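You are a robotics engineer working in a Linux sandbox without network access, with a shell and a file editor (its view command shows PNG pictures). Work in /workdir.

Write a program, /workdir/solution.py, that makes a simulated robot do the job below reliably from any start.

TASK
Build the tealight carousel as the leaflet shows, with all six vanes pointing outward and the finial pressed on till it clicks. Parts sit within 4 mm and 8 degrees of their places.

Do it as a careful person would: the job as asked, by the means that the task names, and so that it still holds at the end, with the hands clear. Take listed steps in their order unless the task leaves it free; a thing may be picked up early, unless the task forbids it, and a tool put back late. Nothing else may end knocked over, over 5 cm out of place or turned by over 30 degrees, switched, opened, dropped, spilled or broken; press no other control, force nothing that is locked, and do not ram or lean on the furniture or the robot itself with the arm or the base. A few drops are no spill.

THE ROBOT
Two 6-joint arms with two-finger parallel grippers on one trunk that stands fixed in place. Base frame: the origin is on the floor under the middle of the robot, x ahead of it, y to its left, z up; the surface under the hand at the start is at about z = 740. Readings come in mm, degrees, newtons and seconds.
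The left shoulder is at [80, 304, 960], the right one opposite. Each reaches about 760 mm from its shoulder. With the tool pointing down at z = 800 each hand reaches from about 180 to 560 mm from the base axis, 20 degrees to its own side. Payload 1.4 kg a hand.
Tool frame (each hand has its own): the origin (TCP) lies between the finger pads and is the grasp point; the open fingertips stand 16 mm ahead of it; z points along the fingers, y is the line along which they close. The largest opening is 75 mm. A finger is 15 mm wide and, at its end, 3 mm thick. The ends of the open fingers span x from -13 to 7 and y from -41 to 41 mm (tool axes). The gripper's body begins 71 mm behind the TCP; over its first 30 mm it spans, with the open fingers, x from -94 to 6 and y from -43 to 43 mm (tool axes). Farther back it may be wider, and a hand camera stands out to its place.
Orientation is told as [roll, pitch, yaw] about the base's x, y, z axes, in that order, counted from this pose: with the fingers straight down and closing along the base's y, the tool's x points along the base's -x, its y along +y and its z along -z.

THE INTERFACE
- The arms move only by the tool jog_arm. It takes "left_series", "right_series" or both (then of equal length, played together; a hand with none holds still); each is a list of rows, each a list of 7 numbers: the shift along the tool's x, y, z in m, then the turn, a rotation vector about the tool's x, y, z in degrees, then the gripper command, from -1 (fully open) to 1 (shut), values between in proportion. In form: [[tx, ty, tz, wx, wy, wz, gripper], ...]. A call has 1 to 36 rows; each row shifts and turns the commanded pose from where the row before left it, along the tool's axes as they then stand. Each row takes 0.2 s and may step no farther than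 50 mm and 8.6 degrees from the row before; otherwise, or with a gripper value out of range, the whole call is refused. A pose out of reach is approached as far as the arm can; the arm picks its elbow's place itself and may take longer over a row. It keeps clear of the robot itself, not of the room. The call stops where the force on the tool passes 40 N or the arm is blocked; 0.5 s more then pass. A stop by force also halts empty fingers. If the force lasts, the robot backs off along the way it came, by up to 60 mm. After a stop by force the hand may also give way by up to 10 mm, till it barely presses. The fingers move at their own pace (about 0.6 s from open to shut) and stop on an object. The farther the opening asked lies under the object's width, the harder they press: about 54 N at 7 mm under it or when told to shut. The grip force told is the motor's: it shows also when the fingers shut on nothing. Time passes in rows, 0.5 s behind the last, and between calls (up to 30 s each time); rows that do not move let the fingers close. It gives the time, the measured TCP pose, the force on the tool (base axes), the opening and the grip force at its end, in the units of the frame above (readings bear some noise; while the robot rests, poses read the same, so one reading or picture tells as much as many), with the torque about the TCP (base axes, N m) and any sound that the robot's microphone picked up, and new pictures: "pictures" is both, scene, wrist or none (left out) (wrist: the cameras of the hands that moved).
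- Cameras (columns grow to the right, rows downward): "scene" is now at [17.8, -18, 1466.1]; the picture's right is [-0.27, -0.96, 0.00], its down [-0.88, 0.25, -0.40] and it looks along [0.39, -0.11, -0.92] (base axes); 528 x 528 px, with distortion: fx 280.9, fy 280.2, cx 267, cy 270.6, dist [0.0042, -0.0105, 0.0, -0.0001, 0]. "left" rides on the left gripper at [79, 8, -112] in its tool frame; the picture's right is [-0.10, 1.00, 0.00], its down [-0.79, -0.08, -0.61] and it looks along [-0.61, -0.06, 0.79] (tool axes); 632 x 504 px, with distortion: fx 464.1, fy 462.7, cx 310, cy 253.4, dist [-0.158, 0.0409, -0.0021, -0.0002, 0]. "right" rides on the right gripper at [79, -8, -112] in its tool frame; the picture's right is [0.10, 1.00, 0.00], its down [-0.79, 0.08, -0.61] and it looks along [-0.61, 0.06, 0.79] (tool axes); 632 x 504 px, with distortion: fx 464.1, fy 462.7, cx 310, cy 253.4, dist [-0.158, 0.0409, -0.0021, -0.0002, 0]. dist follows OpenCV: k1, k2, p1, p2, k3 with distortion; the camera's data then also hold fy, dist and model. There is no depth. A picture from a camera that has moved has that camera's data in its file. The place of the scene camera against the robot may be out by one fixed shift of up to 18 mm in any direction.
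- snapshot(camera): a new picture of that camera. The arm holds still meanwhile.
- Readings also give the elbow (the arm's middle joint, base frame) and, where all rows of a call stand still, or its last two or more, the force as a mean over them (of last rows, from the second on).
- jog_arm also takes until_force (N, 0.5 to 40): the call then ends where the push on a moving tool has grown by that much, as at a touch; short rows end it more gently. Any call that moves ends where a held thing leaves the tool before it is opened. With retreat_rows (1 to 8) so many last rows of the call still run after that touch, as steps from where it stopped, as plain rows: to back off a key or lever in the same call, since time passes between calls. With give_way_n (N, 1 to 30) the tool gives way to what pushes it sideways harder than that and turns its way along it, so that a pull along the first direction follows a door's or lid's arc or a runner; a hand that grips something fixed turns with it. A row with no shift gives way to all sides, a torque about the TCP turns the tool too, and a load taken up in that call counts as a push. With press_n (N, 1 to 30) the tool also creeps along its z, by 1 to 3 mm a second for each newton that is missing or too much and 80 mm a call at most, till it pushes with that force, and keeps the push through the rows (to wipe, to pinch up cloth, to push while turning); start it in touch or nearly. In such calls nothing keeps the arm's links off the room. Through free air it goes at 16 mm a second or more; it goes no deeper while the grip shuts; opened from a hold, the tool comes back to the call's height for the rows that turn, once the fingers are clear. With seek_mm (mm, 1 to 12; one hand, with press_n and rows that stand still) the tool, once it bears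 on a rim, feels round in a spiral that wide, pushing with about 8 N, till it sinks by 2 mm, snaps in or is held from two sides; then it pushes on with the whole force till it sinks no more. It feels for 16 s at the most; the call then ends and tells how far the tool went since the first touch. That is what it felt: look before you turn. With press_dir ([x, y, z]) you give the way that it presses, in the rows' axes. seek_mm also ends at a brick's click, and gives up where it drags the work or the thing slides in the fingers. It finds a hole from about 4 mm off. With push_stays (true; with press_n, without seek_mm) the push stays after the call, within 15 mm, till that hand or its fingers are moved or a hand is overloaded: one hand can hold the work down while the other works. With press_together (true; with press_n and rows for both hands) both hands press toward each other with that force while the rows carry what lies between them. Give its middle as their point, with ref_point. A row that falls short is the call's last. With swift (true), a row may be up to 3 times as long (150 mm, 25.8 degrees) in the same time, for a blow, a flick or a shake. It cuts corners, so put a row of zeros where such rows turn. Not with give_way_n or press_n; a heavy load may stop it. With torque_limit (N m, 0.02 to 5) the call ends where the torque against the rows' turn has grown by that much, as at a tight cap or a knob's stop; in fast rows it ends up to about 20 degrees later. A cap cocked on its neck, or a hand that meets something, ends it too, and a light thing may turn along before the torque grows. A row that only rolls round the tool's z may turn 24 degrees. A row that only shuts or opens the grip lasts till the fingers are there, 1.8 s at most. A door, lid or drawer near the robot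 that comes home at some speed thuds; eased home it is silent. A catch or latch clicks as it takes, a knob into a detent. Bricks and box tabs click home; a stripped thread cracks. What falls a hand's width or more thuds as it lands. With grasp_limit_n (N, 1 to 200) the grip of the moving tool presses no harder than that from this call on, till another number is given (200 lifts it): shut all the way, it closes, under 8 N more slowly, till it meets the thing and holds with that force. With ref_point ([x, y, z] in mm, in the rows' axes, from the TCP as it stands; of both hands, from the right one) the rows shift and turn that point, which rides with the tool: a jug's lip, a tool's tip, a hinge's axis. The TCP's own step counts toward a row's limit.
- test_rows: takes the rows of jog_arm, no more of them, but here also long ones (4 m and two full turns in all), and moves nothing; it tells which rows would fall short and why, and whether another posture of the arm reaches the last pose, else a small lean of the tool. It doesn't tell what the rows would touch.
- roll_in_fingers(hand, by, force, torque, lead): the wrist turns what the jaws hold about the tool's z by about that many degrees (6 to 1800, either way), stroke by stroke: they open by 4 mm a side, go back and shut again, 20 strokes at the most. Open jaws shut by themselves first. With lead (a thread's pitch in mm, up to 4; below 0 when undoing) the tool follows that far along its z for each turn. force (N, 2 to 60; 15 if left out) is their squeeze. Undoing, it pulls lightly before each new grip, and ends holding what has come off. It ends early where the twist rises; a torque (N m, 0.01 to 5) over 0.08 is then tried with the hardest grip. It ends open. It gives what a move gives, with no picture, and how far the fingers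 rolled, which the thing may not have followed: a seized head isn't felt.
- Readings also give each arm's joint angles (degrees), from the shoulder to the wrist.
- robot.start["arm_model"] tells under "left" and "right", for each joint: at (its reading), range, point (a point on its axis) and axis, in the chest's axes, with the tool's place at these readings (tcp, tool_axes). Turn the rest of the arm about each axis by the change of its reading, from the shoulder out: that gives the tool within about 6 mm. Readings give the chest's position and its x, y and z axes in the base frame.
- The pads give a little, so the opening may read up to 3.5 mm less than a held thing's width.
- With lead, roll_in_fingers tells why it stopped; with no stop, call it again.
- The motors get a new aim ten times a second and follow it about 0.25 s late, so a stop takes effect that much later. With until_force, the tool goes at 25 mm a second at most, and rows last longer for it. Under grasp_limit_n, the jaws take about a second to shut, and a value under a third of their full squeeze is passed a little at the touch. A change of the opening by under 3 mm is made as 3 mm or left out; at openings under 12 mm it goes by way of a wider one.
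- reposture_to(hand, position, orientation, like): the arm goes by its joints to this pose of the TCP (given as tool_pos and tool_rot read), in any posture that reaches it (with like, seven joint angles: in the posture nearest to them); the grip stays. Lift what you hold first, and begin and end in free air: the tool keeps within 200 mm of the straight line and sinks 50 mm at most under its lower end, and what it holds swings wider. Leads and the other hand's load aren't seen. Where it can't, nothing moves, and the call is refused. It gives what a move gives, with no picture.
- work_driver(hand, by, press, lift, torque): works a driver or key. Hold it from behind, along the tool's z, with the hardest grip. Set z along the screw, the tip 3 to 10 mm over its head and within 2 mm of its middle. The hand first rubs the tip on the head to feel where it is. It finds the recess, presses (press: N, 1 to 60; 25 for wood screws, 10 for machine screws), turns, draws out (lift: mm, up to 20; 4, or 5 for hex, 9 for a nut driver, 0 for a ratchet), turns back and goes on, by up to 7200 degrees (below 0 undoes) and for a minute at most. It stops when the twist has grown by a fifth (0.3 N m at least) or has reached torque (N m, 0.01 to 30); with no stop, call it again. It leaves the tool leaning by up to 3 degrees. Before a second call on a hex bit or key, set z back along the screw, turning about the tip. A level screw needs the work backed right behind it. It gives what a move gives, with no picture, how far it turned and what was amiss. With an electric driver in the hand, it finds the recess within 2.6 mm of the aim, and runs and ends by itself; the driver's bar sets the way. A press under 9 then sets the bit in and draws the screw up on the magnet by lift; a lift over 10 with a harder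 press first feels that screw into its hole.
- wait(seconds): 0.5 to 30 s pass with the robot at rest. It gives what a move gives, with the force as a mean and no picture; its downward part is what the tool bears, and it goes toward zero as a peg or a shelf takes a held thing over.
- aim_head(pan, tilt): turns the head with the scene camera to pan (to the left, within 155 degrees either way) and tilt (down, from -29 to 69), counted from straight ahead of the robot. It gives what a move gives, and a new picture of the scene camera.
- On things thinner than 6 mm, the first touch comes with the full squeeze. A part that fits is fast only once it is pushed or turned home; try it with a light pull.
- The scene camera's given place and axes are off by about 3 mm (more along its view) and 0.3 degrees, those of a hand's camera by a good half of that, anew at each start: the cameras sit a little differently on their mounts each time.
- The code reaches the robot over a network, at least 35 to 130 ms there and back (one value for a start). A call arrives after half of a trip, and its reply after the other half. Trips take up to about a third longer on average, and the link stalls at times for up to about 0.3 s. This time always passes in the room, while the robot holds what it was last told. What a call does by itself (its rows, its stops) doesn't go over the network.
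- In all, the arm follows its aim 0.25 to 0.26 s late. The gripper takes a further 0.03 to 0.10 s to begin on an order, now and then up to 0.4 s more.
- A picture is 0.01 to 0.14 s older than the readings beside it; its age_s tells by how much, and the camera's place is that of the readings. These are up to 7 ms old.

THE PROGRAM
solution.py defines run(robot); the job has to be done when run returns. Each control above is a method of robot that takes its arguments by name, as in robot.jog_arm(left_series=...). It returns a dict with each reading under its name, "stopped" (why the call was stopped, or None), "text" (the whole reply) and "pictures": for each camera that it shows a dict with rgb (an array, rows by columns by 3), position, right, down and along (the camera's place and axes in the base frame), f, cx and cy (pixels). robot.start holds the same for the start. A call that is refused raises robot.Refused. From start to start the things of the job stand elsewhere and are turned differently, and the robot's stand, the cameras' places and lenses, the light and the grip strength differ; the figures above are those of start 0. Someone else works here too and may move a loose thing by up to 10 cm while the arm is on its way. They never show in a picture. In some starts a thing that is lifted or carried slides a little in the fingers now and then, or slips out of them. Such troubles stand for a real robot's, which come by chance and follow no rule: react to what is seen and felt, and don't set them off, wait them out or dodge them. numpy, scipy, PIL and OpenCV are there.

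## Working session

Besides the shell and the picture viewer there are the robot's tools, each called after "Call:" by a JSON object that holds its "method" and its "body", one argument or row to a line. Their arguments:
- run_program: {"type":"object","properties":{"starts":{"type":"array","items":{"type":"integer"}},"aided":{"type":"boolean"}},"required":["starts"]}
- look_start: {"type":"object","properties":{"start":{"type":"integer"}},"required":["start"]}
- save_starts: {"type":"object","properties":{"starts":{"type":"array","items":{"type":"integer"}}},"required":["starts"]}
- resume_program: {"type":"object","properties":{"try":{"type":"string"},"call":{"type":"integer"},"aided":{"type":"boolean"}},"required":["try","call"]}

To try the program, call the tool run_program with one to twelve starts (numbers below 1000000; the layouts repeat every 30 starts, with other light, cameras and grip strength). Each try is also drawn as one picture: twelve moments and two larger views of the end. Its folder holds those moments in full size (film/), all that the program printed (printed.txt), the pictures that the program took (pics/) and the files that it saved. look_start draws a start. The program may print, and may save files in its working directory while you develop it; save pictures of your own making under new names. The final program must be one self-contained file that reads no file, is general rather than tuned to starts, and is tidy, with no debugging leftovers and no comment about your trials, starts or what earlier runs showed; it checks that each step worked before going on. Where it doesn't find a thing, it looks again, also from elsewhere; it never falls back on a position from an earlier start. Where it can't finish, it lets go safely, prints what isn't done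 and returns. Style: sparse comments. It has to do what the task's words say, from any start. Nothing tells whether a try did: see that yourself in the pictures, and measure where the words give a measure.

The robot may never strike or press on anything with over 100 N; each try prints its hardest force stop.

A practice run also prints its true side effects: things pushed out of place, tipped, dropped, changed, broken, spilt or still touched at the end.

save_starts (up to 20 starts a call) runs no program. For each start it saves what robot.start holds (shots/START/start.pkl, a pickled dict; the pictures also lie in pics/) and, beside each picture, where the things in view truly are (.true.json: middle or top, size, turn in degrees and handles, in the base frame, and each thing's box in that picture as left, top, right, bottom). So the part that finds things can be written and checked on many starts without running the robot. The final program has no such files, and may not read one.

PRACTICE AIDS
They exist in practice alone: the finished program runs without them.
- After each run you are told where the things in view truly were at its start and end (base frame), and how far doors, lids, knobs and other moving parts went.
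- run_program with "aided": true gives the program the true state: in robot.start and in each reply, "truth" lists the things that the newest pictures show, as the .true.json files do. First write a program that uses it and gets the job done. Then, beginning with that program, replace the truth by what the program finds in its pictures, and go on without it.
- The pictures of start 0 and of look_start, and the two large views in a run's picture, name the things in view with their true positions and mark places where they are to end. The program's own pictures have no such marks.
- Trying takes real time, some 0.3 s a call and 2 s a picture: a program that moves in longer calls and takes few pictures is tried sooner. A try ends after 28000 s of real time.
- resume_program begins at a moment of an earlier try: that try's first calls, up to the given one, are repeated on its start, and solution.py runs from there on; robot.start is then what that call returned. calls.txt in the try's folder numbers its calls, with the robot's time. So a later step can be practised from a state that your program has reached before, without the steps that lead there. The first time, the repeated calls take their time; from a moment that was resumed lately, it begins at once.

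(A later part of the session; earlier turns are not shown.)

```bash
cd /workdir && cat src/arm.py src/bench.py
```

```text
# How far the command has to lead each joint, rising and falling, before the joint follows.
LEAD_UP = np.array([0.42, 1.15, 0.62, 0.9, 0.7, 0.85])
LEAD_DOWN = np.array([0.42, 1.6, 1.1, 0.9, 0.7, 0.85])
# Millimetres that a degree of each joint is worth at the hand.
LEVER = np.array([7.0, 7.0, 6.0, 4.5, 4.0, 3.0])
STIFFNESS = np.array([80, 80, 80, 10, 10, 10])  # N m per radian
WIDE_OPEN = 75.0


class Trouble(Exception):
    pass


def lead(way):
    return (LEAD_UP - LEAD_DOWN) / 2 + way * (LEAD_UP + LEAD_DOWN) / 2


class Arm:
    """One arm: its readings, the command that it trails, and how far off its camera has found the readings."""

    def __init__(self, robot, side):
        self.robot, self.side = robot, side
        self.chain = Chain(robot.start, side)
        self.aim = self.chain.ik(self.chain.home)
        self.grip = -1.0
        self.held = self.partner = None
        self.snapped = False
        self.error, self.seen_at = np.eye(4), None
        self.take(robot.start)
        self.calibrate(Picture(robot.start["pictures"][side]))

    def take(self, reply):
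        self.reply = reply
        self.read = read_pose(reply, self.side)
        self.q = self.chain.ik(self.read)
        self.opening = float(reply[self.side + "_opening"])
        self.force = np.array(reply[self.side + "_wrist_force"], float)

    def calibrate(self, picture):
        """Places the camera on the hand by the outline of the fingers."""
        self.mount = inv(self.read) @ picture.read
        fit = Fit()
        fit.add("hand", np.eye(4), hand_shape(self.opening, self.side))
        fit.shapes["hand"].balls = np.zeros((0, 4))
        fit.add("camera", self.mount, spread=(1.6, 1.6, 1.6, 0.17, 0.17, 0.17))
        fit.view(picture, "camera", np.eye(4))
        self.calibrated = fit.search().solve().match("hand")[0] > 0.65
        if self.calibrated:
            self.mount = fit.poses["camera"]

    @property
    def pose(self):
        return self.read @ self.error

    @property
    def eye(self):
        return apply(self.pose, self.mount[:3, 3])

    def doubt(self):
        moved = 100 if self.seen_at is None else np.abs(self.q - self.seen_at).max()
        return [min(0.6 + 0.15 * moved, 5)] * 3 + [min(0.2 + 0.05 * moved, 3 if self.seen_at is None else 1.6)] * 3

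    def joints_for(self, T):
        return self.chain.ik(T @ inv(self.error))

    def load(self):
        """Points of the held part in the tool frame."""
        return None if self.held is None else apply(self.held.local, self.held.kind.sparse)

    def balls(self, q, opening=None, load=None):
        """Centres and radii of balls that fill forearm, hand and load, for each posture."""
        T, joints = self.chain.frames(q)
        T = T @ self.error
        own = hand_balls(self.opening if opening is None else opening)
        if load is not None:
            own = np.vstack([own, np.c_[load, np.ones(len(load))]])
        along = np.linspace(0, 1, 6)[:, None]
        links = np.concatenate([joints[:, 1:2] + along * (joints[:, 2:3] - joints[:, 1:2]), joints[:, 3:]], 1)
        centres = own[:, :3] @ T[:, :3, :3].transpose(0, 2, 1) + T[:, None, :3, 3]
        return np.concatenate([links, centres], 1), np.r_[np.full(7, 46.0), own[:, 3]]

    def send(self, aims, **options):
        """Commands a series of postures, one to a row."""
        rows = []
        for aim in np.clip(aims, self.chain.low + 0.5, self.chain.high - 0.5):
            step = twist(inv(self.chain.fk(self.aim)) @ self.chain.fk(aim))
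            count = int(max(np.linalg.norm(step[:3]) / 44, np.linalg.norm(step[3:]) / 0.135)) + 1
            stations = self.chain.fk(np.linspace(self.aim, aim, count + 1))
            steps = [twist(inv(a) @ b) for a, b in zip(stations, stations[1:])]
            rows += [[*map(float, s[:3] / 1000), *map(float, np.degrees(s[3:])), self.grip] for s in steps]
            self.aim = np.array(aim)
        for first in range(0, len(rows), 36):
            reply = self.robot.jog_arm(**{self.side + "_series": rows[first:first + 36]}, **options)
            for arm in (self, self.partner):
                arm.take(reply)
            self.snapped |= "heard" in reply["text"] and ("snap" in reply["text"] or "click" in reply["text"])
            if reply["stopped"] or "out of reach" in reply["text"]:
                self.aim = self.q + lead(0)
                raise Trouble(f"the {self.side} arm was stopped: {reply['stopped'] or 'out of reach'}")
            if self.held and not self.holds(self.held):
                raise Trouble(f"the {self.held.kind.name} has left the fingers")

    def holds(self, part):
        return self.opening > GRIPS[part.kind].width - 5.5

    def leading(self, path, pace):
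        """Aims along a path of postures at so many mm a row, each joint led by its friction."""
        aims = []
        for a, b in zip(path, path[1:]):
            length = np.linalg.norm((b - a) * LEVER)
            way = np.clip((b - a) / 0.3, -1, 1)
            if not aims:
                aims.append(a + lead(0.7 * way))
            count = int(length / pace + (1 if length < 2 * pace else 2))
            share = np.arange(1, count + 1) / count
            share = share if count < 4 else share - 0.12 * np.sin(2 * np.pi * share)
            aims += [a + s * (b - a) + lead(way) for s in share]
        return aims

    def rest_at(self, aims, goal):
        """Plays the aims, then takes the lead off so that the joints don't creep on."""
        self.send(aims + [aims[-1], goal + lead(0)])

    def follow(self, path, pace=30.0, free=True):
        path = np.vstack([self.q, path])
        self.rest_at(self.leading(path, pace), path[-1])
        if free:
            self.resync(0.7 * (np.abs(path[-1] - path[-2]) > 1.5))

    def resync(self, trust):
        """Corrects the tracked command by where the joints have come to rest in free air."""
        ahead = self.aim - self.q
        ahead += trust * (lead(0) - ahead)
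        self.aim = self.q + np.clip(ahead, -LEAD_DOWN - 0.15, LEAD_UP + 0.15)

    def line(self, T, pace=12.0, free=True):
        """Moves the hand straight to a pose."""
        start = self.pose
        step = np.r_[T[:3, 3] - start[:3, 3], rotvec(start[:3, :3].T @ T[:3, :3])]
        count = int(np.linalg.norm(step[:3]) / 25) + 1
        poses = [pose(start[:3, :3] @ rot(s * step[3:]), start[:3, 3] + s * step[:3]) for s in np.arange(1, count + 1) / count]
        self.follow(self.joints_for(np.array(poses)), pace, free)

    def approach(self, T, back, point=(0, 0, 0)):
        """Backs off and ramps slowly to a pose; all joints slide, so each stops a repeatable way behind its aim."""
        goal, top = self.joints_for(np.array([T, back]))
        if self.chain.margin(goal) < -2:
            raise Trouble(f"the {self.side} arm can't reach so far")
        idle = np.abs(goal - top) < 0.4
        ways = np.where(idle, 1 - 2 * (np.arange(64)[:, None] >> np.arange(6) & 1), np.sign(goal - top))
        starts = goal - ways * np.maximum(np.abs(goal - top), 1.0)
        strays = (self.chain.fk(starts) @ self.error @ np.r_[point, 1])[:, :3] - apply(back, point)
        best = np.argmin(np.linalg.norm(strays, axis=1) - strays[:, 2])
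        start, way, top = starts[best], ways[best], np.where(idle, goal, top)
        aims = self.leading([self.q, top], 10) + [start + lead(-way)] * 2
        aims += [q + lead(way) for q in (*np.linspace(start, top, 3), *np.linspace(top, goal, 9)[1:])]
        self.rest_at(aims, goal)

    def reach(self, T, back, tolerance, point=(0, 0, 0), tries=4):
        """Brings a point of the hand to its place in free air, approaching afresh until it is near enough."""
        for attempt in range(tries):
            self.approach(T, back, point)
            self.resync(0.6 if attempt else 0.9)
            miss = apply(T, point) - apply(self.pose, point)
            self.note('reach', miss)
            if np.linalg.norm(miss) < tolerance:
                return

    def press(self, point, forces):
        """Pushes straight down with a point of the hand, harder and harder until something snaps home."""
        start, self.snapped = self.q.copy(), False
        for force in forces:
            heights = (self.chain.fk(self.q + np.r_[np.zeros((1, 6)), 0.01 * np.eye(6)]) @ np.r_[point, 1])[:, 2]
            levers = (heights[1:] - heights[0]) / math.radians(0.01) / 1000
            aim = start + lead(0) - np.degrees(force * levers / STIFFNESS)
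            self.send([*np.linspace(self.aim, aim, 4)[1:], aim, aim])
            self.note('press', force, self.force, self.q - start)
            if self.snapped:
                break
        self.send(np.linspace(self.aim, start + lead(0), 5)[1:])
        return self.snapped

    def note(self, *args):
        pass

    def fingers(self, opening, **options):
        self.grip = float(np.clip(1 - 2 * opening / WIDE_OPEN, -1, 1))
        self.send([self.aim] * 2, **options)

    def picture(self):
        reply = self.robot.snapshot(camera=self.side)
        return Picture(reply["pictures"][self.side])
class Part:
    """A part on the bench, in a hand or in its seat: its pose is kept against whatever carries it."""

    def __init__(self, kind, T):
        self.kind, self.shape = kind, kind.shape
        self.holder = kind.holder and kind.holder.shape
        self.attach(None, T)

    def attach(self, parent, local):
        self.parent, self.home = parent, local[:3, 3]
        self.local = self.rest = local

    @property
    def pose(self):
        return self.local if self.parent is None else self.parent.pose @ self.local

    @property
    def seated(self):
        return isinstance(self.parent, Part)

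    @property
    def held(self):
        return isinstance(self.parent, Arm)

    @property
    def loose(self):
        return self.parent is None and self.kind.slack is not None

    @property
    def depth(self):
        return 1 + self.parent.depth if self.seated else 0

    @property
    def wobbly(self):
        """Whether the part stands in the frame, which leans as a whole at the least touch."""
        return self.seated and self.kind is not TEALIGHT

    @property
    def leeway(self):
        """How far the part may have got from its place once it was touched, in mm and degrees."""
        if self.held:
            return 3, 0.6, 3, 1.8, 6, 3.5
        return self.kind.slack if self.seated else (7, 7, 0.6, 1.5, 1.5, 10)

    @property
    def play(self):
        """How far it may be from its place otherwise."""
        if self.held:
            return 0.5, 0.15, 0.5, 0.3, 0.7, 0.4
        if self.seated:
            return np.maximum(0.2 * np.array(self.kind.slack), 0.25)
        return 1.5, 1.5, 0.4, self.kind.sway, self.kind.sway, 1.5

    def guesses(self):
        """Other poses, against its carrier, that the part may have taken."""
        if self.held:
            return [pose(ry(angle)) @ self.local for angle in (-12, 12, -24, 24)]
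        if self.seated and self.kind in (TURNTABLE, HUB):
            return [self.local @ spin(way * angle) for angle in range(20, 181 if self.kind is HUB else 61, 20) for way in (1, -1)]
        return [self.local @ shift(z=height) for height in (5, 10)] if self.seated else []

    def moved(self, local):
        """Takes a measured pose; the pose that is expected next follows it only where the part is free to move."""
        free = self.held | (np.array(self.leeway) >= 2)
        self.local, self.rest = local, nudged(self.rest, free * twist(inv(self.rest) @ local))


class Bench:
    """What is known of the parts and the hands, kept up to date from the hand cameras."""

    def __init__(self, arms):
        self.arms = arms
        self.parts, self.sightings = [], []
        self.height, self.lost_at = 745.0, None
        self.axes, self.extent = np.eye(4), np.array([(0, -900, 0), (900, 900, 0)])

    def all(self, kind):
        return [part for part in self.parts if part.kind is kind]

    def frame_parts(self):
        return [part for part in self.parts if part.seated and part.kind in FRAME]

    def missing(self):
        return [kind for kind in KINDS if len(self.all(kind)) < kind.count]

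    def lose(self, part):
        self.lost_at = part.pose[:3, 3]
        self.parts.remove(part)
        if part.held:
            part.parent.held = None

    def solids(self, but=()):
        return [(part.pose, shape) for part in self.parts for shape in (part.shape, part.holder) if shape and part not in but]

    def hidden(self, arm, hand, points):
        """Which points are out of sight from one arm's camera with the hand at this pose."""
        other, eye = arm.partner, apply(hand, arm.mount[:3, 3])
        bodies = self.solids() + [(hand, hand_shape(WIDE_OPEN, arm.side)), (other.pose, hand_shape(other.opening, other.side))]
        return np.any([shape.hides(apply(inv(T), eye), apply(inv(T), points)) for T, shape in bodies], axis=0)

    def headroom(self, points):
        """The gap to the bench and the robot's trunk; beside the parts counts as cluttered, behind them as walled."""
        x, y, _ = np.moveaxis(apply(inv(self.axes), points), -1, 0)
        low, high = self.extent
        aside = np.maximum(low[1] - y, y - high[1])
        above = points[..., 2] - self.height
        return np.min([above, np.maximum(70 - aside, above - 120), high[0] + 65 - x, trunk_gap(points) - 6], axis=0)

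    def measure_area(self):
        self.axes = spin(wrap(heading(self.all(BASE)[0].pose), 180))
        points = np.vstack([apply(inv(self.axes) @ part.pose, part.kind.sparse) for part in self.parts])
        self.extent = points.min(0), points.max(0)

    def regauge(self, arm):
        """Notes where a hand has found itself, then shifts and turns the map to suit all such readings."""
        self.sightings.append((arm.read, arm.pose))
        read, seen = np.array(self.sightings).transpose(1, 0, 2, 3)
        a, b = ((T[:, :3, 3] - T[:, :3, 3].mean(0)) @ [1, 1j, 0] for T in (read, seen))
        turns = np.radians([heading(r @ inv(s)) for r, s in self.sightings])
        R = rz(np.angle(np.sum(a * b.conj() + 130 ** 2 * np.exp(1j * turns)), deg=True))
        G = pose(R, read[:, :3, 3].mean(0) - R @ seen[:, :3, 3].mean(0))
        self.sightings = [(r, G @ s) for r, s in self.sightings]
        self.height += G[2, 3]
        for part in self.parts:
            part.local, part.rest = G @ part.local, G @ part.rest
        for other in self.arms:
            if other.seen_at is not None:
                other.error = inv(other.read) @ G @ other.pose

    def model(self, pictures, spreads, astray=()):
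        fit = Fit()
        for arm in self.arms:
            fit.add(arm, arm.pose, spread=(7, 7, 7, 2.5, 2.5, 2.5) if arm in astray else arm.doubt() if arm in pictures else None)
            fit.block(arm, hand_shape(arm.opening, arm.side), 1.0 if arm in pictures else 6.0)
        for arm, picture in pictures.items():
            fit.view(picture, arm, arm.mount)
        for part in sorted(self.parts, key=lambda part: part.depth):
            spread = spreads.get(part, part.play)
            fit.add(part, part.pose, part.shape, spread, part.parent, part.rest)
            if part.held:
                fit.ties.pop()
                fit.tie(part.parent, part, inv(part.rest), spread)
            if part.holder:
                fit.block(part, part.holder, -0.1)
        for beam in (part for part in self.all(BEAM) if part.seated):
            for rod in (part for part in self.all(POST) + self.all(TURNTABLE) if part.seated):
                hole = inv(beam.pose) @ rod.pose @ shift(z=BEAM_HEIGHT)
                hole[:3, 3] = 0, POST_SPAN * round(hole[1, 3] / POST_SPAN), 0
                fit.tie(rod, beam, hole, (0.5, 0.5, 1, 90, 90, 90), (0, 0, BEAM_HEIGHT))
        return fit

    def look(self, arms, unsure=(), focus=(), pictures=None):
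        """Locates hands and parts in fresh pictures; the unsure parts may have moved, those in focus must be found."""
        pictures = pictures or {arm: arm.picture() for arm in arms}
        wanted = [part for part in self.parts if part.held or part in focus or part in unsure]
        fits = [self.locate(pictures, unsure)]
        amiss = [part for part in wanted if self.missed(fits[0], part, 0.72)]
        astray = [arm for arm in pictures if self.sighting(fits[0], arm)[0] < 0.65 and self.sighting(fits[0], arm)[1] > 30]
        if amiss or astray:
            unsure = [*unsure, *amiss, *self.frame_parts()]
            fits.append(self.locate(pictures, unsure, astray))
            if len(pictures) > 1:
                fits.append(self.locate(pictures, unsure, astray, late=[arm for arm in pictures if arm.held]))
        merits = [fit.merit() for fit in fits]
        merits[0] += 5 + 0.02 * abs(merits[0])
        fit = self.absorb(fits[np.argmax(merits)])
        for part in sorted(wanted, key=lambda part: -part.depth):
            if self.missed(fit, part, 0.6):
                fit = self.guess(fit, pictures, part)
        return fit

    def guess(self, fit, pictures, part):
        """Tries other poses for a part that a fit has missed, and returns the best fit."""
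        best = part.local
        for local in part.guesses():
            self.repose(part, local)
            other = self.locate(pictures, [part])
            if other.merit() > fit.merit() + 8:
                fit, best = other, local
        self.repose(part, best)
        return self.absorb(fit)

    def repose(self, part, local):
        """Changes a part's pose; only the hub takes its riders along."""
        change = inv(part.local) @ local
        part.local, part.rest = local, part.rest @ change
        for rider in self.parts:
            if rider.parent is part and part.kind is TURNTABLE:
                rider.local, rider.rest = inv(change) @ rider.local, inv(change) @ rider.rest

    def locate(self, pictures, unsure, astray=(), late=()):
        """Fits the hands to the steady parts, then the other parts; the late hands are placed by their load first."""
        fit = self.model(pictures, {part: part.leeway for part in unsure}, astray)
        frame = self.frame_parts()
        groups = [[part for part in self.parts if part.wobbly]] if any(part in frame for part in unsure) else []
        groups += [[part] for part in self.parts if part.held or (part in unsure and part not in frame)]
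        standing = [part for part in self.parts if not part.held]
        known = [part for part in standing if not any(part in group for group in groups)]
        fit.muted = [(view, part) for view in fit.views if view[1] in late for part in standing]
        for view in fit.views:
            if view[1].doubt()[3] > 0.25 or view[1] in astray:
                fit.search(known, [view])
        for group in groups:
            fit.solve((3, 2.5), known).search(group)
            known = known + group
        if fit.muted:
            fit.solve()
            fit.muted = []
            fit.search(standing, [view for view in fit.views if view[1] in late])
        return fit.solve()

    def absorb(self, fit):
        sighted = [arm for arm in self.arms if self.sighted(fit, arm)]
        for arm in self.arms:
            if arm in sighted or (arm.partner in sighted and arm.held and self.found(fit, arm.held)):
                arm.error, arm.seen_at = inv(arm.read) @ fit.poses[arm], arm.q
        found = [part for part in self.parts if self.found(fit, part) and (sighted or part.held)]
        for part in self.parts:
            if part in found or (part in self.frame_parts() and any(other.wobbly for other in found)):
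                part.moved(fit.poses[part] if part.parent is None else inv(fit.poses[part.parent]) @ fit.poses[part])
        return fit

    @staticmethod
    def sighting(fit, arm):
        """The share of the standing parts' edges that an arm's camera has found, and their number."""
        scores = [score for (k, part), score in fit.scores.items() if fit.views[k][1] is arm and not part.held]
        hits, count = np.sum([(0, 0)] + scores, axis=0)
        return hits / max(count, 1), count

    def sighted(self, fit, arm):
        share, count = self.sighting(fit, arm)
        return share > 0.55 and share * count > 35

    @staticmethod
    def found(fit, part):
        share, count = fit.match(part)
        return share > 0.55 and count > 12 and fit.firmness(part) > 0.22

    @staticmethod
    def missed(fit, part, least=0.4):
        share, count = fit.match(part)
        return count > 20 and (share < least or fit.firmness(part) < 0.4 * least)

    def discover(self, arm, picture, kinds=KINDS):
        """Adds the missing parts that a picture shows."""
        for kind in kinds:
            if kind not in self.missing() or MISTAKEN_FOR.get(kind) in self.missing() or (kind is not BASE and not self.parts):
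                continue
            for T in self.propose(arm, picture, kind):
                if kind in self.missing() and self.vacant(kind, T):
                    self.confirm(arm, picture, Part(kind, T))

    def refind(self, fit):
        """Looks in the same pictures for the loose parts that a fit has missed."""
        for picture, arm, _ in fit.views:
            for part in [part for part in self.parts if part.loose and self.missed(fit, part, 0.3) and self.sighted(fit, arm)]:
                self.parts.remove(part)
                self.discover(arm, picture, [part.kind])
                if part.kind in self.missing():
                    self.parts.append(part)

    def vacant(self, kind, T):
        pts = apply(T, kind.skin[::1 + len(kind.skin) // 150])
        others = [part for part in self.parts if part.kind is not kind.holder]
        return all(np.mean(part.shape.distances(apply(inv(part.pose), pts)).min(0) < 3) < 0.15 for part in others)

    def open_pixels(self, arm, picture, but=None):
        """Where the picture shows neither a hand nor a known part."""
        back = inv(arm.pose @ arm.mount)
        bodies = self.solids([but]) + [(other.pose, hand_shape(other.opening, other.side)) for other in self.arms]
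        covered = np.max([picture.silhouette(back @ T, shape) for T, shape in bodies], axis=0)
        covered[int(0.83 * picture.height):] = 1
        return cv2.dilate(covered, np.ones((5, 5), np.uint8)) == 0

    def propose(self, arm, picture, kind):
        """Poses on the bench at which a part's paints would explain the picture, best first."""
        camera, shares, clear = arm.pose @ arm.mount, picture.paint_shares(), self.open_pixels(arm, picture)
        random = np.random.default_rng(0)
        standing = shift(z=self.height) @ kind.standing
        probes = {paint: [apply(standing, pts) for pts in pair] for paint, pair in kind.probes.items()}

        def score(places):
            turn = np.exp(1j * places[:, 2:])
            total, seen = 0, 0
            for paint, pair in probes.items():
                for pts, sign in zip(pair, (1, -1)):
                    flat = (pts[:, 0] + 1j * pts[:, 1]) * turn + places[:, :1] + 1j * places[:, 1:2]
                    uv, ok = picture.project(apply(inv(camera), np.stack([flat.real, flat.imag, pts[:, 2] + 0 * flat.real], -1)))
                    u, v = np.int32(uv.round() * ok[..., None]).transpose(2, 0, 1)
                    ok &= clear[v, u]
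                    total = total + sign * ((shares[paint][v, u] * ok).sum(1) + (sign < 0) * 2) / (ok.sum(1) + 3)
                    seen = seen + ok.mean(1)
            return total / len(probes) * np.clip(seen / len(probes) / 1.4, 0, 1)

        paint = kind.paint
        by_mat = cv2.blur(shares[MAT], (61, 61)) > 0.15
        v, u = np.nonzero((shares[paint] > 0.6) & clear & by_mat)
        if len(u) < 25:
            return []
        pick = random.integers(len(u), size=3000)
        rays = picture.rays(np.c_[u[pick], v[pick]]) @ camera[:3, :3].T
        anchors = probes[paint][0][random.integers(len(probes[paint][0]), size=len(pick))]
        hits = camera[:3, 3] + rays * ((anchors[:, 2] - camera[2, 3]) / np.minimum(rays[:, 2], -0.05))[:, None]
        turns = random.uniform(0, math.radians(kind.period), len(pick))
        flat = hits[:, 0] + 1j * hits[:, 1] - (anchors[:, 0] + 1j * anchors[:, 1]) * np.exp(1j * turns)
        places = np.c_[flat.real, flat.imag, turns]
        size = np.linalg.norm(probes[paint][0][:, :2], axis=1).max()
        for step in (8, 5, 3, 2, 1, 0):
            scores = score(places)
            order, best = np.argsort(-scores), []
            while len(order) and len(best) < (kind.count + 4) * (4 if step > 4 else 1):
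                best.append(order[0])
                apart = places[order] - places[order[0]]
                apart[:, 2] = 0.8 * size * wrap(apart[:, 2], math.radians(kind.period or 1))
                order = order[np.linalg.norm(apart, axis=1) > (12 if step > 4 else 25)]
            leaders, scores = places[best], scores[best]
            jitter = random.normal(size=(1200, 3)) * step * np.array([1, 1, (kind.period > 0) * 1.5 / size])
            places = np.vstack([leaders, leaders[random.integers(len(leaders), size=1200)] + jitter])
        return [pose(rz(math.degrees(turn)), (x, y, 0)) @ standing for (x, y, turn), s in zip(leaders, scores) if s > 0.3]

    def confirm(self, arm, picture, part):
        """Keeps a proposed part if its edges and paints are there."""
        first = part.kind is BASE and arm.seen_at is None
        self.parts.append(part)
        fit = self.model({arm: picture}, {part: (8, 8, 8 if first else 0.5, part.kind.sway, part.kind.sway, 7)})
        fit.tie(part, arm, inv(arm.pose) @ part.pose, (9, 9, 9, 9, 9, 9))
        fit.solve((2.5, 2), self.parts[:-1]).search([part])
        fit.ties.pop()
        fit.solve((5, 4, 3, 2.5, 2, 1.5))
        share, count = fit.match(part)
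        back = inv(fit.camera(fit.views[0])) @ fit.poses[part]
        paint = part.kind.paint
        pixels = (picture.silhouette(back, part.shape, paint) > 0)
        shown = pixels & self.open_pixels(arm, picture, part)
        painted = picture.paint_shares()[paint][shown].sum() / max(shown.sum(), 1)
        good = self.found(fit, part) and fit.firmness(part) > 0.4 and min(painted, shown.sum() / (pixels.sum() + 1)) > 0.55
        self.note(part, share, count, fit.firmness(part), painted, shown.sum() / max(pixels.sum(), 1), good)
        if not good:
            self.parts.pop()
            return
        if first:
            self.height = part.rest[2, 3] = fit.poses[part][2, 3]
        self.absorb(fit)

    def note(self, *args):
        pass
```

```bash
cd /workdir && cat src/shapes.py src/paths.py
```

```text
SLAB, RING_TOP = 22.0, 28.2
RINGS = [(x, y) for x in (66, -66) for y in (-56, 56)]
POST_SPAN, POST_LENGTH, TENON = 80.0, 168.0, 14.0
HOLE_FLOOR, SHOULDER, PIN_TOP = 8.0, 192.5, 238.0
BEAM_HEIGHT = POST_LENGTH - TENON
HUB_HEIGHT, SOCKET_RADIUS, SOCKET_TOP = 36.0, 36.0, 16.0


def base_shape():
    s = Shape(2.0)
    s.box((-95, 95), (-100, 100), (0, SLAB), WALNUT, "high side")
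    for at in RINGS:
        s.circle(19.5, RING_TOP, at, DARKER)
        s.circle(22.5, RING_TOP, at, LIGHTER)
        for k in range(12):
            bar = rectangle((19.9, 21.7), (-5.6, 5.6), 0, 30 * k) + [*at, 0]
            s.prism(bar + [0, 0, SLAB], bar + [0, 0, RING_TOP - 0.3], BRASS, "")
    s.circle(3.25, SLAB, cue=DARKER)
    for y in (-POST_SPAN, POST_SPAN):
        s.circle(4.2, SLAB, (0, y), DARKER)
    return s


def tealight_shape():
    s = Shape(1.0)
    s.turned([(19, 0), (19, 13)], rims=(0,))
    s.turned([(19, 13), (19, 16)], WHITE, flanks=False)
    s.circle(18.7, 16, cue=LIGHTER)
    return s


def turntable_shape():
    s = Shape()
    s.turned([(2, 0), (3, 1.5), (3, 21.8)])
    s.turned([(46, 21.8), (46, 27)], WHITE, (0, 1))
    s.turned([(4.4, 27), (4.4, SHOULDER)], BEECH, (1,))
    s.turned([(2.85, SHOULDER), (2.85, PIN_TOP - 2), (1.85, PIN_TOP)], BRASS, (2,))
    for k in range(3):
        at = (rz(120 * k) @ [30, 0, 0])[:2]
        s.turned([(11.7, 33.7), (6.3, 47)], FIR, (0,), at)
        s.turned([(9.6, 47), (4, 62)], FIR, at=at)
        s.turned([(6.3, 62), (0.2, 78.4)], FIR, at=at)
    return s


def post_shape():
    s = Shape(1.0)
    body = [(8, TENON), (8, 29.5), (5.65, 34), (7.2, 40), (5.8, 46), (6.5, 58), (7.4, 71), (7.6, 84)]
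    s.turned(body + [(r, POST_LENGTH - z) for r, z in body[-2::-1]], RED, (0, 14), cue=REDDER)
    tenon = [(3, 0), (4, 1.5), (4, TENON)]
    s.turned(tenon, rims=(0,))
    s.turned([(r, POST_LENGTH - z) for r, z in tenon[::-1]], rims=(2,))
    return s


def beam_shape():
    s = Shape(2.0)
    s.box((-13, 13), (-96, 96), (0, 12), WALNUT)
    s.circle(5.2, 12, cue=DARKER)
    for y in (-POST_SPAN, POST_SPAN):
        s.circle(4.3, 12, (0, y), DARKER)
    return s


def hub_shape():
    s = Shape(1.0)
    s.turned([(11, 0), (11, HUB_HEIGHT)], WALNUT, (1,))
    s.circle(3.1, HUB_HEIGHT, cue=DARKER)
    for turn in range(0, 360, 60):
        s.box((SOCKET_RADIUS - 9, SOCKET_RADIUS + 9), (-9, 9), (0, SOCKET_TOP), WALNUT, turn=turn)
        s.outline(rectangle((SOCKET_RADIUS - 4.2, SOCKET_RADIUS + 4.2), (-4.2, 4.2), SOCKET_TOP, turn), DARKER)
        s.box((8, SOCKET_RADIUS - 8), (-5, 5), (2, 12.5), WALNUT, "high", turn)
    return s


def vane_shape():
    s = Shape(1.0)
    s.box((-6.6, 6.6), (-6.5, 6.5), (0, 18.2), BEECH)
    s.box((-4, 4), (-4, 4), (-14, 0), edges="side")
    s.prism(rectangle((-3, 3), (-3, 3), -15.6), rectangle((-4, 4), (-4, 4), -14), edges="low")
    half = [(5, 4.4), (66.1, 25.75), (75.85, 17.05)]
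    rim = [(u, -w) for u, w in half] + [(79, 0)] + half[::-1]
    blade = pose(ry(0.6) @ rx(28.3), (0, 0, 10.7))
    s.prism(*[apply(blade, [(u, w, z) for u, w in rim]) for z in (-1.3, 1.3)], BEECH, "low high")
    return s


def finial_shape():
    s = Shape(0.8)
    s.turned([(8.7, 0), (8.7, 12), (10, 16.4), (8, 23), (0.3, 31.5)], RED, (0,), cue=REDDER)
    return s


def hand_shape(opening, side):
    """Fingers and gripper body in the tool frame, with the edges that the hand's own camera sees."""
    s = Shape(1.0)
    levels = [(16.2, 6.6, -5, 2.3), (1.2, 7.4, -18.3, 4.1), (-12.3, 8.1, -26.8, 5.8), (-46.8, 10, -48.6, 18), (-63.9, 10.9, -59.5, 18.5)]
    for sign in (-1, 1):
        slices = np.array([[(x, sign * (opening / 2 + y), z) for x, y in ((front, 0), (back, 0), (back, thick), (front, thick))]
                           for z, back, front, thick in levels])
        s.solid(np.vstack(slices[:3]))
        s.solid(np.vstack(slices[2:]))
        for a, b in (((0, 0), (0, 1)), ((0, 0), (1, 0)), ((1, 0), (2, 0)), ((0, 2), (2, 2)), ((2, 2), (3, 2))):
            s.line(slices[a], slices[b])
        if (sign > 0) == (side == "right"):
            s.line(slices[4, 1], slices[4, 2])
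        else:
            s.line((10, sign * (opening / 2 - 23), -65.5), (10, sign * (opening / 2 - 2), -65.5))
    s.box((-94, 10), (-opening / 2 - 22, opening / 2 + 22), (-76, -65.6), edges="")
    s.box((-94, 8), (-45, 45), (-100, -71), edges="")
    s.box((-79, -9), (-35, 35), (-200, -100), edges="")
    return s


def hand_balls(opening):
    """Balls (centre, radius) that fill the hand and its camera."""
    balls = [(79, 0, -112, 30), (45, 0, -118, 12), (15, 0, -125, 14), (-44, 0, -125, 40)]
    for z, thick in ((14, 2.5), (9, 3.2), (3, 4), (-4, 5), (-12, 6), (-22, 9.5), (-34, 14), (-48, 18)):
        back, front = 7 - thick / 2, thick / 2 - 7 + 0.68 * (z - 16)
        for x in np.linspace(front, back, int((back - front) / (thick + 2)) + 2):
            balls += [(x, sign * (opening + thick) / 2, z, thick / 2 + 0.5) for sign in (-1, 1)]
    wide = max(35, opening / 2 + 10)
    balls += [(x, y, -77, 13) for x in np.linspace(-84, 0, 7) for y in np.linspace(-wide, wide, 7)]
    return np.array(balls, float)


def cup_shape(radius, bore):
    s = Shape(1.0)
    s.turned([(radius, -3), (radius, 13.9)], BEECH, (0, 1))
    s.circle(bore, 13.9, cue=DARKER)
    return s


def stand_shape():
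    s = Shape(1.0)
    s.box((-12.1, 12.1), (-12.1, 12.1), (-18, 0), BEECH)
    s.outline(rectangle((-4.25, 4.25), (-4.25, 4.25), 0), DARKER)
    return s


def holder_kind(shape):
    return Kind("holder", shape, [BEECH], 0, 0)


class Kind:
    """A sort of part: its shape, its symmetry about the upright, its slack in its seat, and how it stands at first."""

    def __init__(self, name, shape, paints, count, period, slack=None, lift=0.0, holder=None, droop=0.0, sway=0.3):
        self.name, self.shape, self.count, self.period, self.slack = name, shape, count, period, slack
        self.holder, self.sway = holder, sway
        self.standing = pose(ry(droop), (0, 0, lift))
        self.skin = shape.skin
        self.sparse = self.skin[np.unique(np.round(self.skin / 9), axis=0, return_index=True)[1]]
        self.paint = paints[0]
        self.probes = {paint: self.paint_probes(paint) for paint in paints}

    def paint_probes(self, paint, count=70):
        """Points just inside the solids of one paint, and points beside them."""
        random = np.random.default_rng(0)
        own = np.array([p == paint for p in self.shape.paints])
        near = self.skin[np.abs(self.shape.distances(self.skin)[own].min(0)) < 0.5]
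        pts = near[random.integers(len(near), size=3000)]
        inside, beside = pts + random.normal(0, 1, pts.shape), pts + random.normal(0, 6, pts.shape)
        aside = cKDTree(near[:, :2]).query(beside[:, :2])[0]
        return inside[self.shape.distances(inside)[own].min(0) < -0.5][:count], beside[(aside > 4) & (aside < 10)][:count]


BASE = Kind("base", base_shape(), [WALNUT, BRASS], 1, 180, sway=0.1)
TURNTABLE = Kind("turntable", turntable_shape(), [WHITE, FIR], 1, 120, (0.3, 0.3, 0.3, 2.2, 2.2, 15), 3,
                 holder_kind(cup_shape(18, 3.1)), sway=1.2)
HUB = Kind("hub", hub_shape(), [WALNUT], 1, 60, (0.3, 0.3, 1, 0.8, 0.8, 12))
BEAM = Kind("beam", beam_shape(), [WALNUT], 1, 180, (6, 6, 1, 0.6, 2, 3), 10)
POST = Kind("post", post_shape(), [RED], 2, 0, (0.5, 0.5, 1, 2.2, 2.2, 1), 3, holder_kind(cup_shape(14, 4.2)), sway=1.0)
TEALIGHT = Kind("tealight", tealight_shape(), [WHITE], 4, 0, (1, 1, 1.8, 1.8, 1.8, 1))
VANE = Kind("vane", vane_shape(), [BEECH], 6, 360, (0.5, 0.5, 1.8, 2, 4, 3), 18, holder_kind(stand_shape()), droop=2.6, sway=0.8)
FINIAL = Kind("finial", finial_shape(), [RED], 1, 0, (0.4, 0.4, 1.8, 1.5, 1.5, 1))
KINDS = [BASE, TURNTABLE, HUB, BEAM, POST, TEALIGHT, VANE, FINIAL]
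FRAME = (TURNTABLE, POST, BEAM, HUB)
MISTAKEN_FOR = {FINIAL: POST}
TRAVEL_GAPS = np.array([30, 18, 14])  # to the parts, the room and the other arm
ARM_GAP = 38.0  # kept between the two arms on top of any other gap


class Room:
    """The free space of one arm among the parts, the bench and the other arm."""

    def __init__(self, bench, arm, ignore=(), alone=False, ahead=()):
        """Ahead are postures that the other arm is about to take."""
        self.arm, self.bench = arm, bench
        skins = [apply(T, shape.skin) for T, shape in bench.solids(but=(arm.held, *ignore))]
        self.tree = cKDTree(np.vstack(skins + [np.zeros(3)]), leafsize=32, balanced_tree=False)
        centres, radii = arm.partner.balls(np.array([arm.partner.q, *ahead]))
        self.others = None if alone else (centres.reshape(-1, 3), np.tile(radii, len(centres)))

    def gaps(self, q, opening=None, load=None):
        """For each posture, the least gaps to the parts, to the room and to the other arm."""
        centres, radii = self.arm.balls(q, opening, load)
        hands, joints = self.arm.chain.frames(q)
        parts = self.tree.query(centres, distance_upper_bound=85)[0] - radii
        room = np.minimum(self.bench.headroom(centres), np.linalg.norm(centres - joints[:, :1], axis=2) - 62) - radii
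        camera = trunk_gap((hands @ self.arm.mount)[:, :3, 3]) - 50
        other = np.full(len(centres), np.inf) if self.others is None else self.apart(centres, radii)
        return np.c_[parts.min(1), np.minimum(room.min(1), camera), other]

    def clearance(self, q, opening=None, load=None):
        return self.gaps(q, opening, load).min(1)

    def apart(self, centres, radii):
        gaps = (cdist(centres.reshape(-1, 3), self.others[0]) - self.others[1]).min(1)
        return (gaps.reshape(len(centres), -1) - radii).min(1) - ARM_GAP

    def route(self, goal):
        """A path of postures to the goal that keeps clear of everything, or None."""
        arm, load = self.arm, self.arm.load()
        ends = np.array([arm.q, goal])
        spare = self.gaps(ends, load=load)
        if spare[1].min() < 0:
            return None

        def free(q):
            away = cdist(q * LEVER, ends * LEVER)
            needed = (spare - 2 + away[..., None] * [0.22, 0.1, 0.1]).min(1)
            return (self.gaps(q, load=load) >= np.minimum(needed, TRAVEL_GAPS)).all(1)

        def between(a, b):
            q = np.linspace(a, b, int(np.linalg.norm((b - a) * LEVER) / 14) + 3)
            return free(q[1::4]).all() and free(q).all()

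        if between(*ends):
            return [goal]
        random = np.random.default_rng(0)
        for spread in (1, 2, 3):
            nodes = arm.chain.fk(ends[0] + np.clip(random.uniform(-0.4, 1.4, (500, 1)), 0, 1) * (ends[1] - ends[0]))
            nodes[:, :3, 3] += (random.normal(0, 35, (500, 3)) + [0, 0, 50]) * spread * random.uniform(0.2, 1.3, (500, 1))
            nodes[:, :3, :3] = Rotation.from_rotvec(random.normal(0, 0.08 * spread, (500, 3))).as_matrix() @ nodes[:, :3, :3]
            nodes = arm.chain.ik(nodes)
            nodes = nodes[arm.chain.margin(nodes) > 3]
            nodes = np.vstack([ends, nodes[free(nodes)][:70]])
            costs = cdist(nodes * LEVER, nodes * LEVER) + 60
            costs[0, 1] = costs[1, 0] = 0
            known = set()
            for _ in range(250):
                before = dijkstra(costs, indices=1, return_predecessors=True)[1]
                if before[0] < 0:
                    break
                path = [0]
                while path[-1] != 1:
                    path.append(before[path[-1]])
                for a, b in zip(path, path[1:]):
                    if (a, b) not in known and not between(nodes[a], nodes[b]):
                        costs[a, b] = costs[b, a] = 0
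                        break
                    known.add((a, b))
                else:
                    return nodes[path[1:]]
        return None

    def viewpoint(self, points, beside=None, distances=(220, 270, 340, 420)):
        """A posture from which the camera sees the points and the base, if need be from another side than the eye beside."""
        arm, focus = self.arm, points.mean(0)
        poses, costs = [], []
        for bearing, dip in itertools.product(range(-180, 180, 10), (12, 20, 28, 36, 46, 58)):
            sight = rz(bearing) @ ry(dip) @ [1, 0, 0]
            apart = 1 if beside is None else np.linalg.norm(np.cross(sight, unit(focus - beside)))
            for distance, above in itertools.product(distances, (-5, 4, 14)):
                hand = pointing(bearing, 52 - dip + above)
                hand[:3, 3] = focus - distance * sight - apply(hand, arm.mount[:3, 3])
                poses.append(hand)
                costs.append(distance / 10 + 70 * (1 - apart) + abs(dip - 28) / 4)
        poses = np.array(poses)
        q, cameras = arm.joints_for(poses), poses @ arm.mount
        costs = np.array(costs) - 0.4 * np.minimum(arm.chain.margin(q), 15) + 0.05 * np.abs(q[:, 5])
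        for wanted, weight in [(points, 80)] + [(apply(base.pose, base.kind.sparse[::20]), 20) for base in self.bench.all(BASE)]:
            x, y, z = np.moveaxis((wanted - cameras[:, None, :3, 3]) @ cameras[:, :3, :3], -1, 0)
            costs += weight * np.mean((np.abs(x) > 0.66 * z) | (np.abs(y + 0.1 * z) > 0.44 * z), axis=1)
        order = [k for k in np.argsort(costs) if arm.chain.margin(q[k]) > 4][:240]
        best, least = None, np.inf
        for k in np.array(order, int)[(self.gaps(q[order], WIDE_OPEN) > TRAVEL_GAPS + 5).all(1)] if order else []:
            if costs[k] < least:
                cost = costs[k] + 60 * np.mean(self.bench.hidden(arm, poses[k], points))
                if cost < least:
                    best, least = q[k], cost
        return best
```

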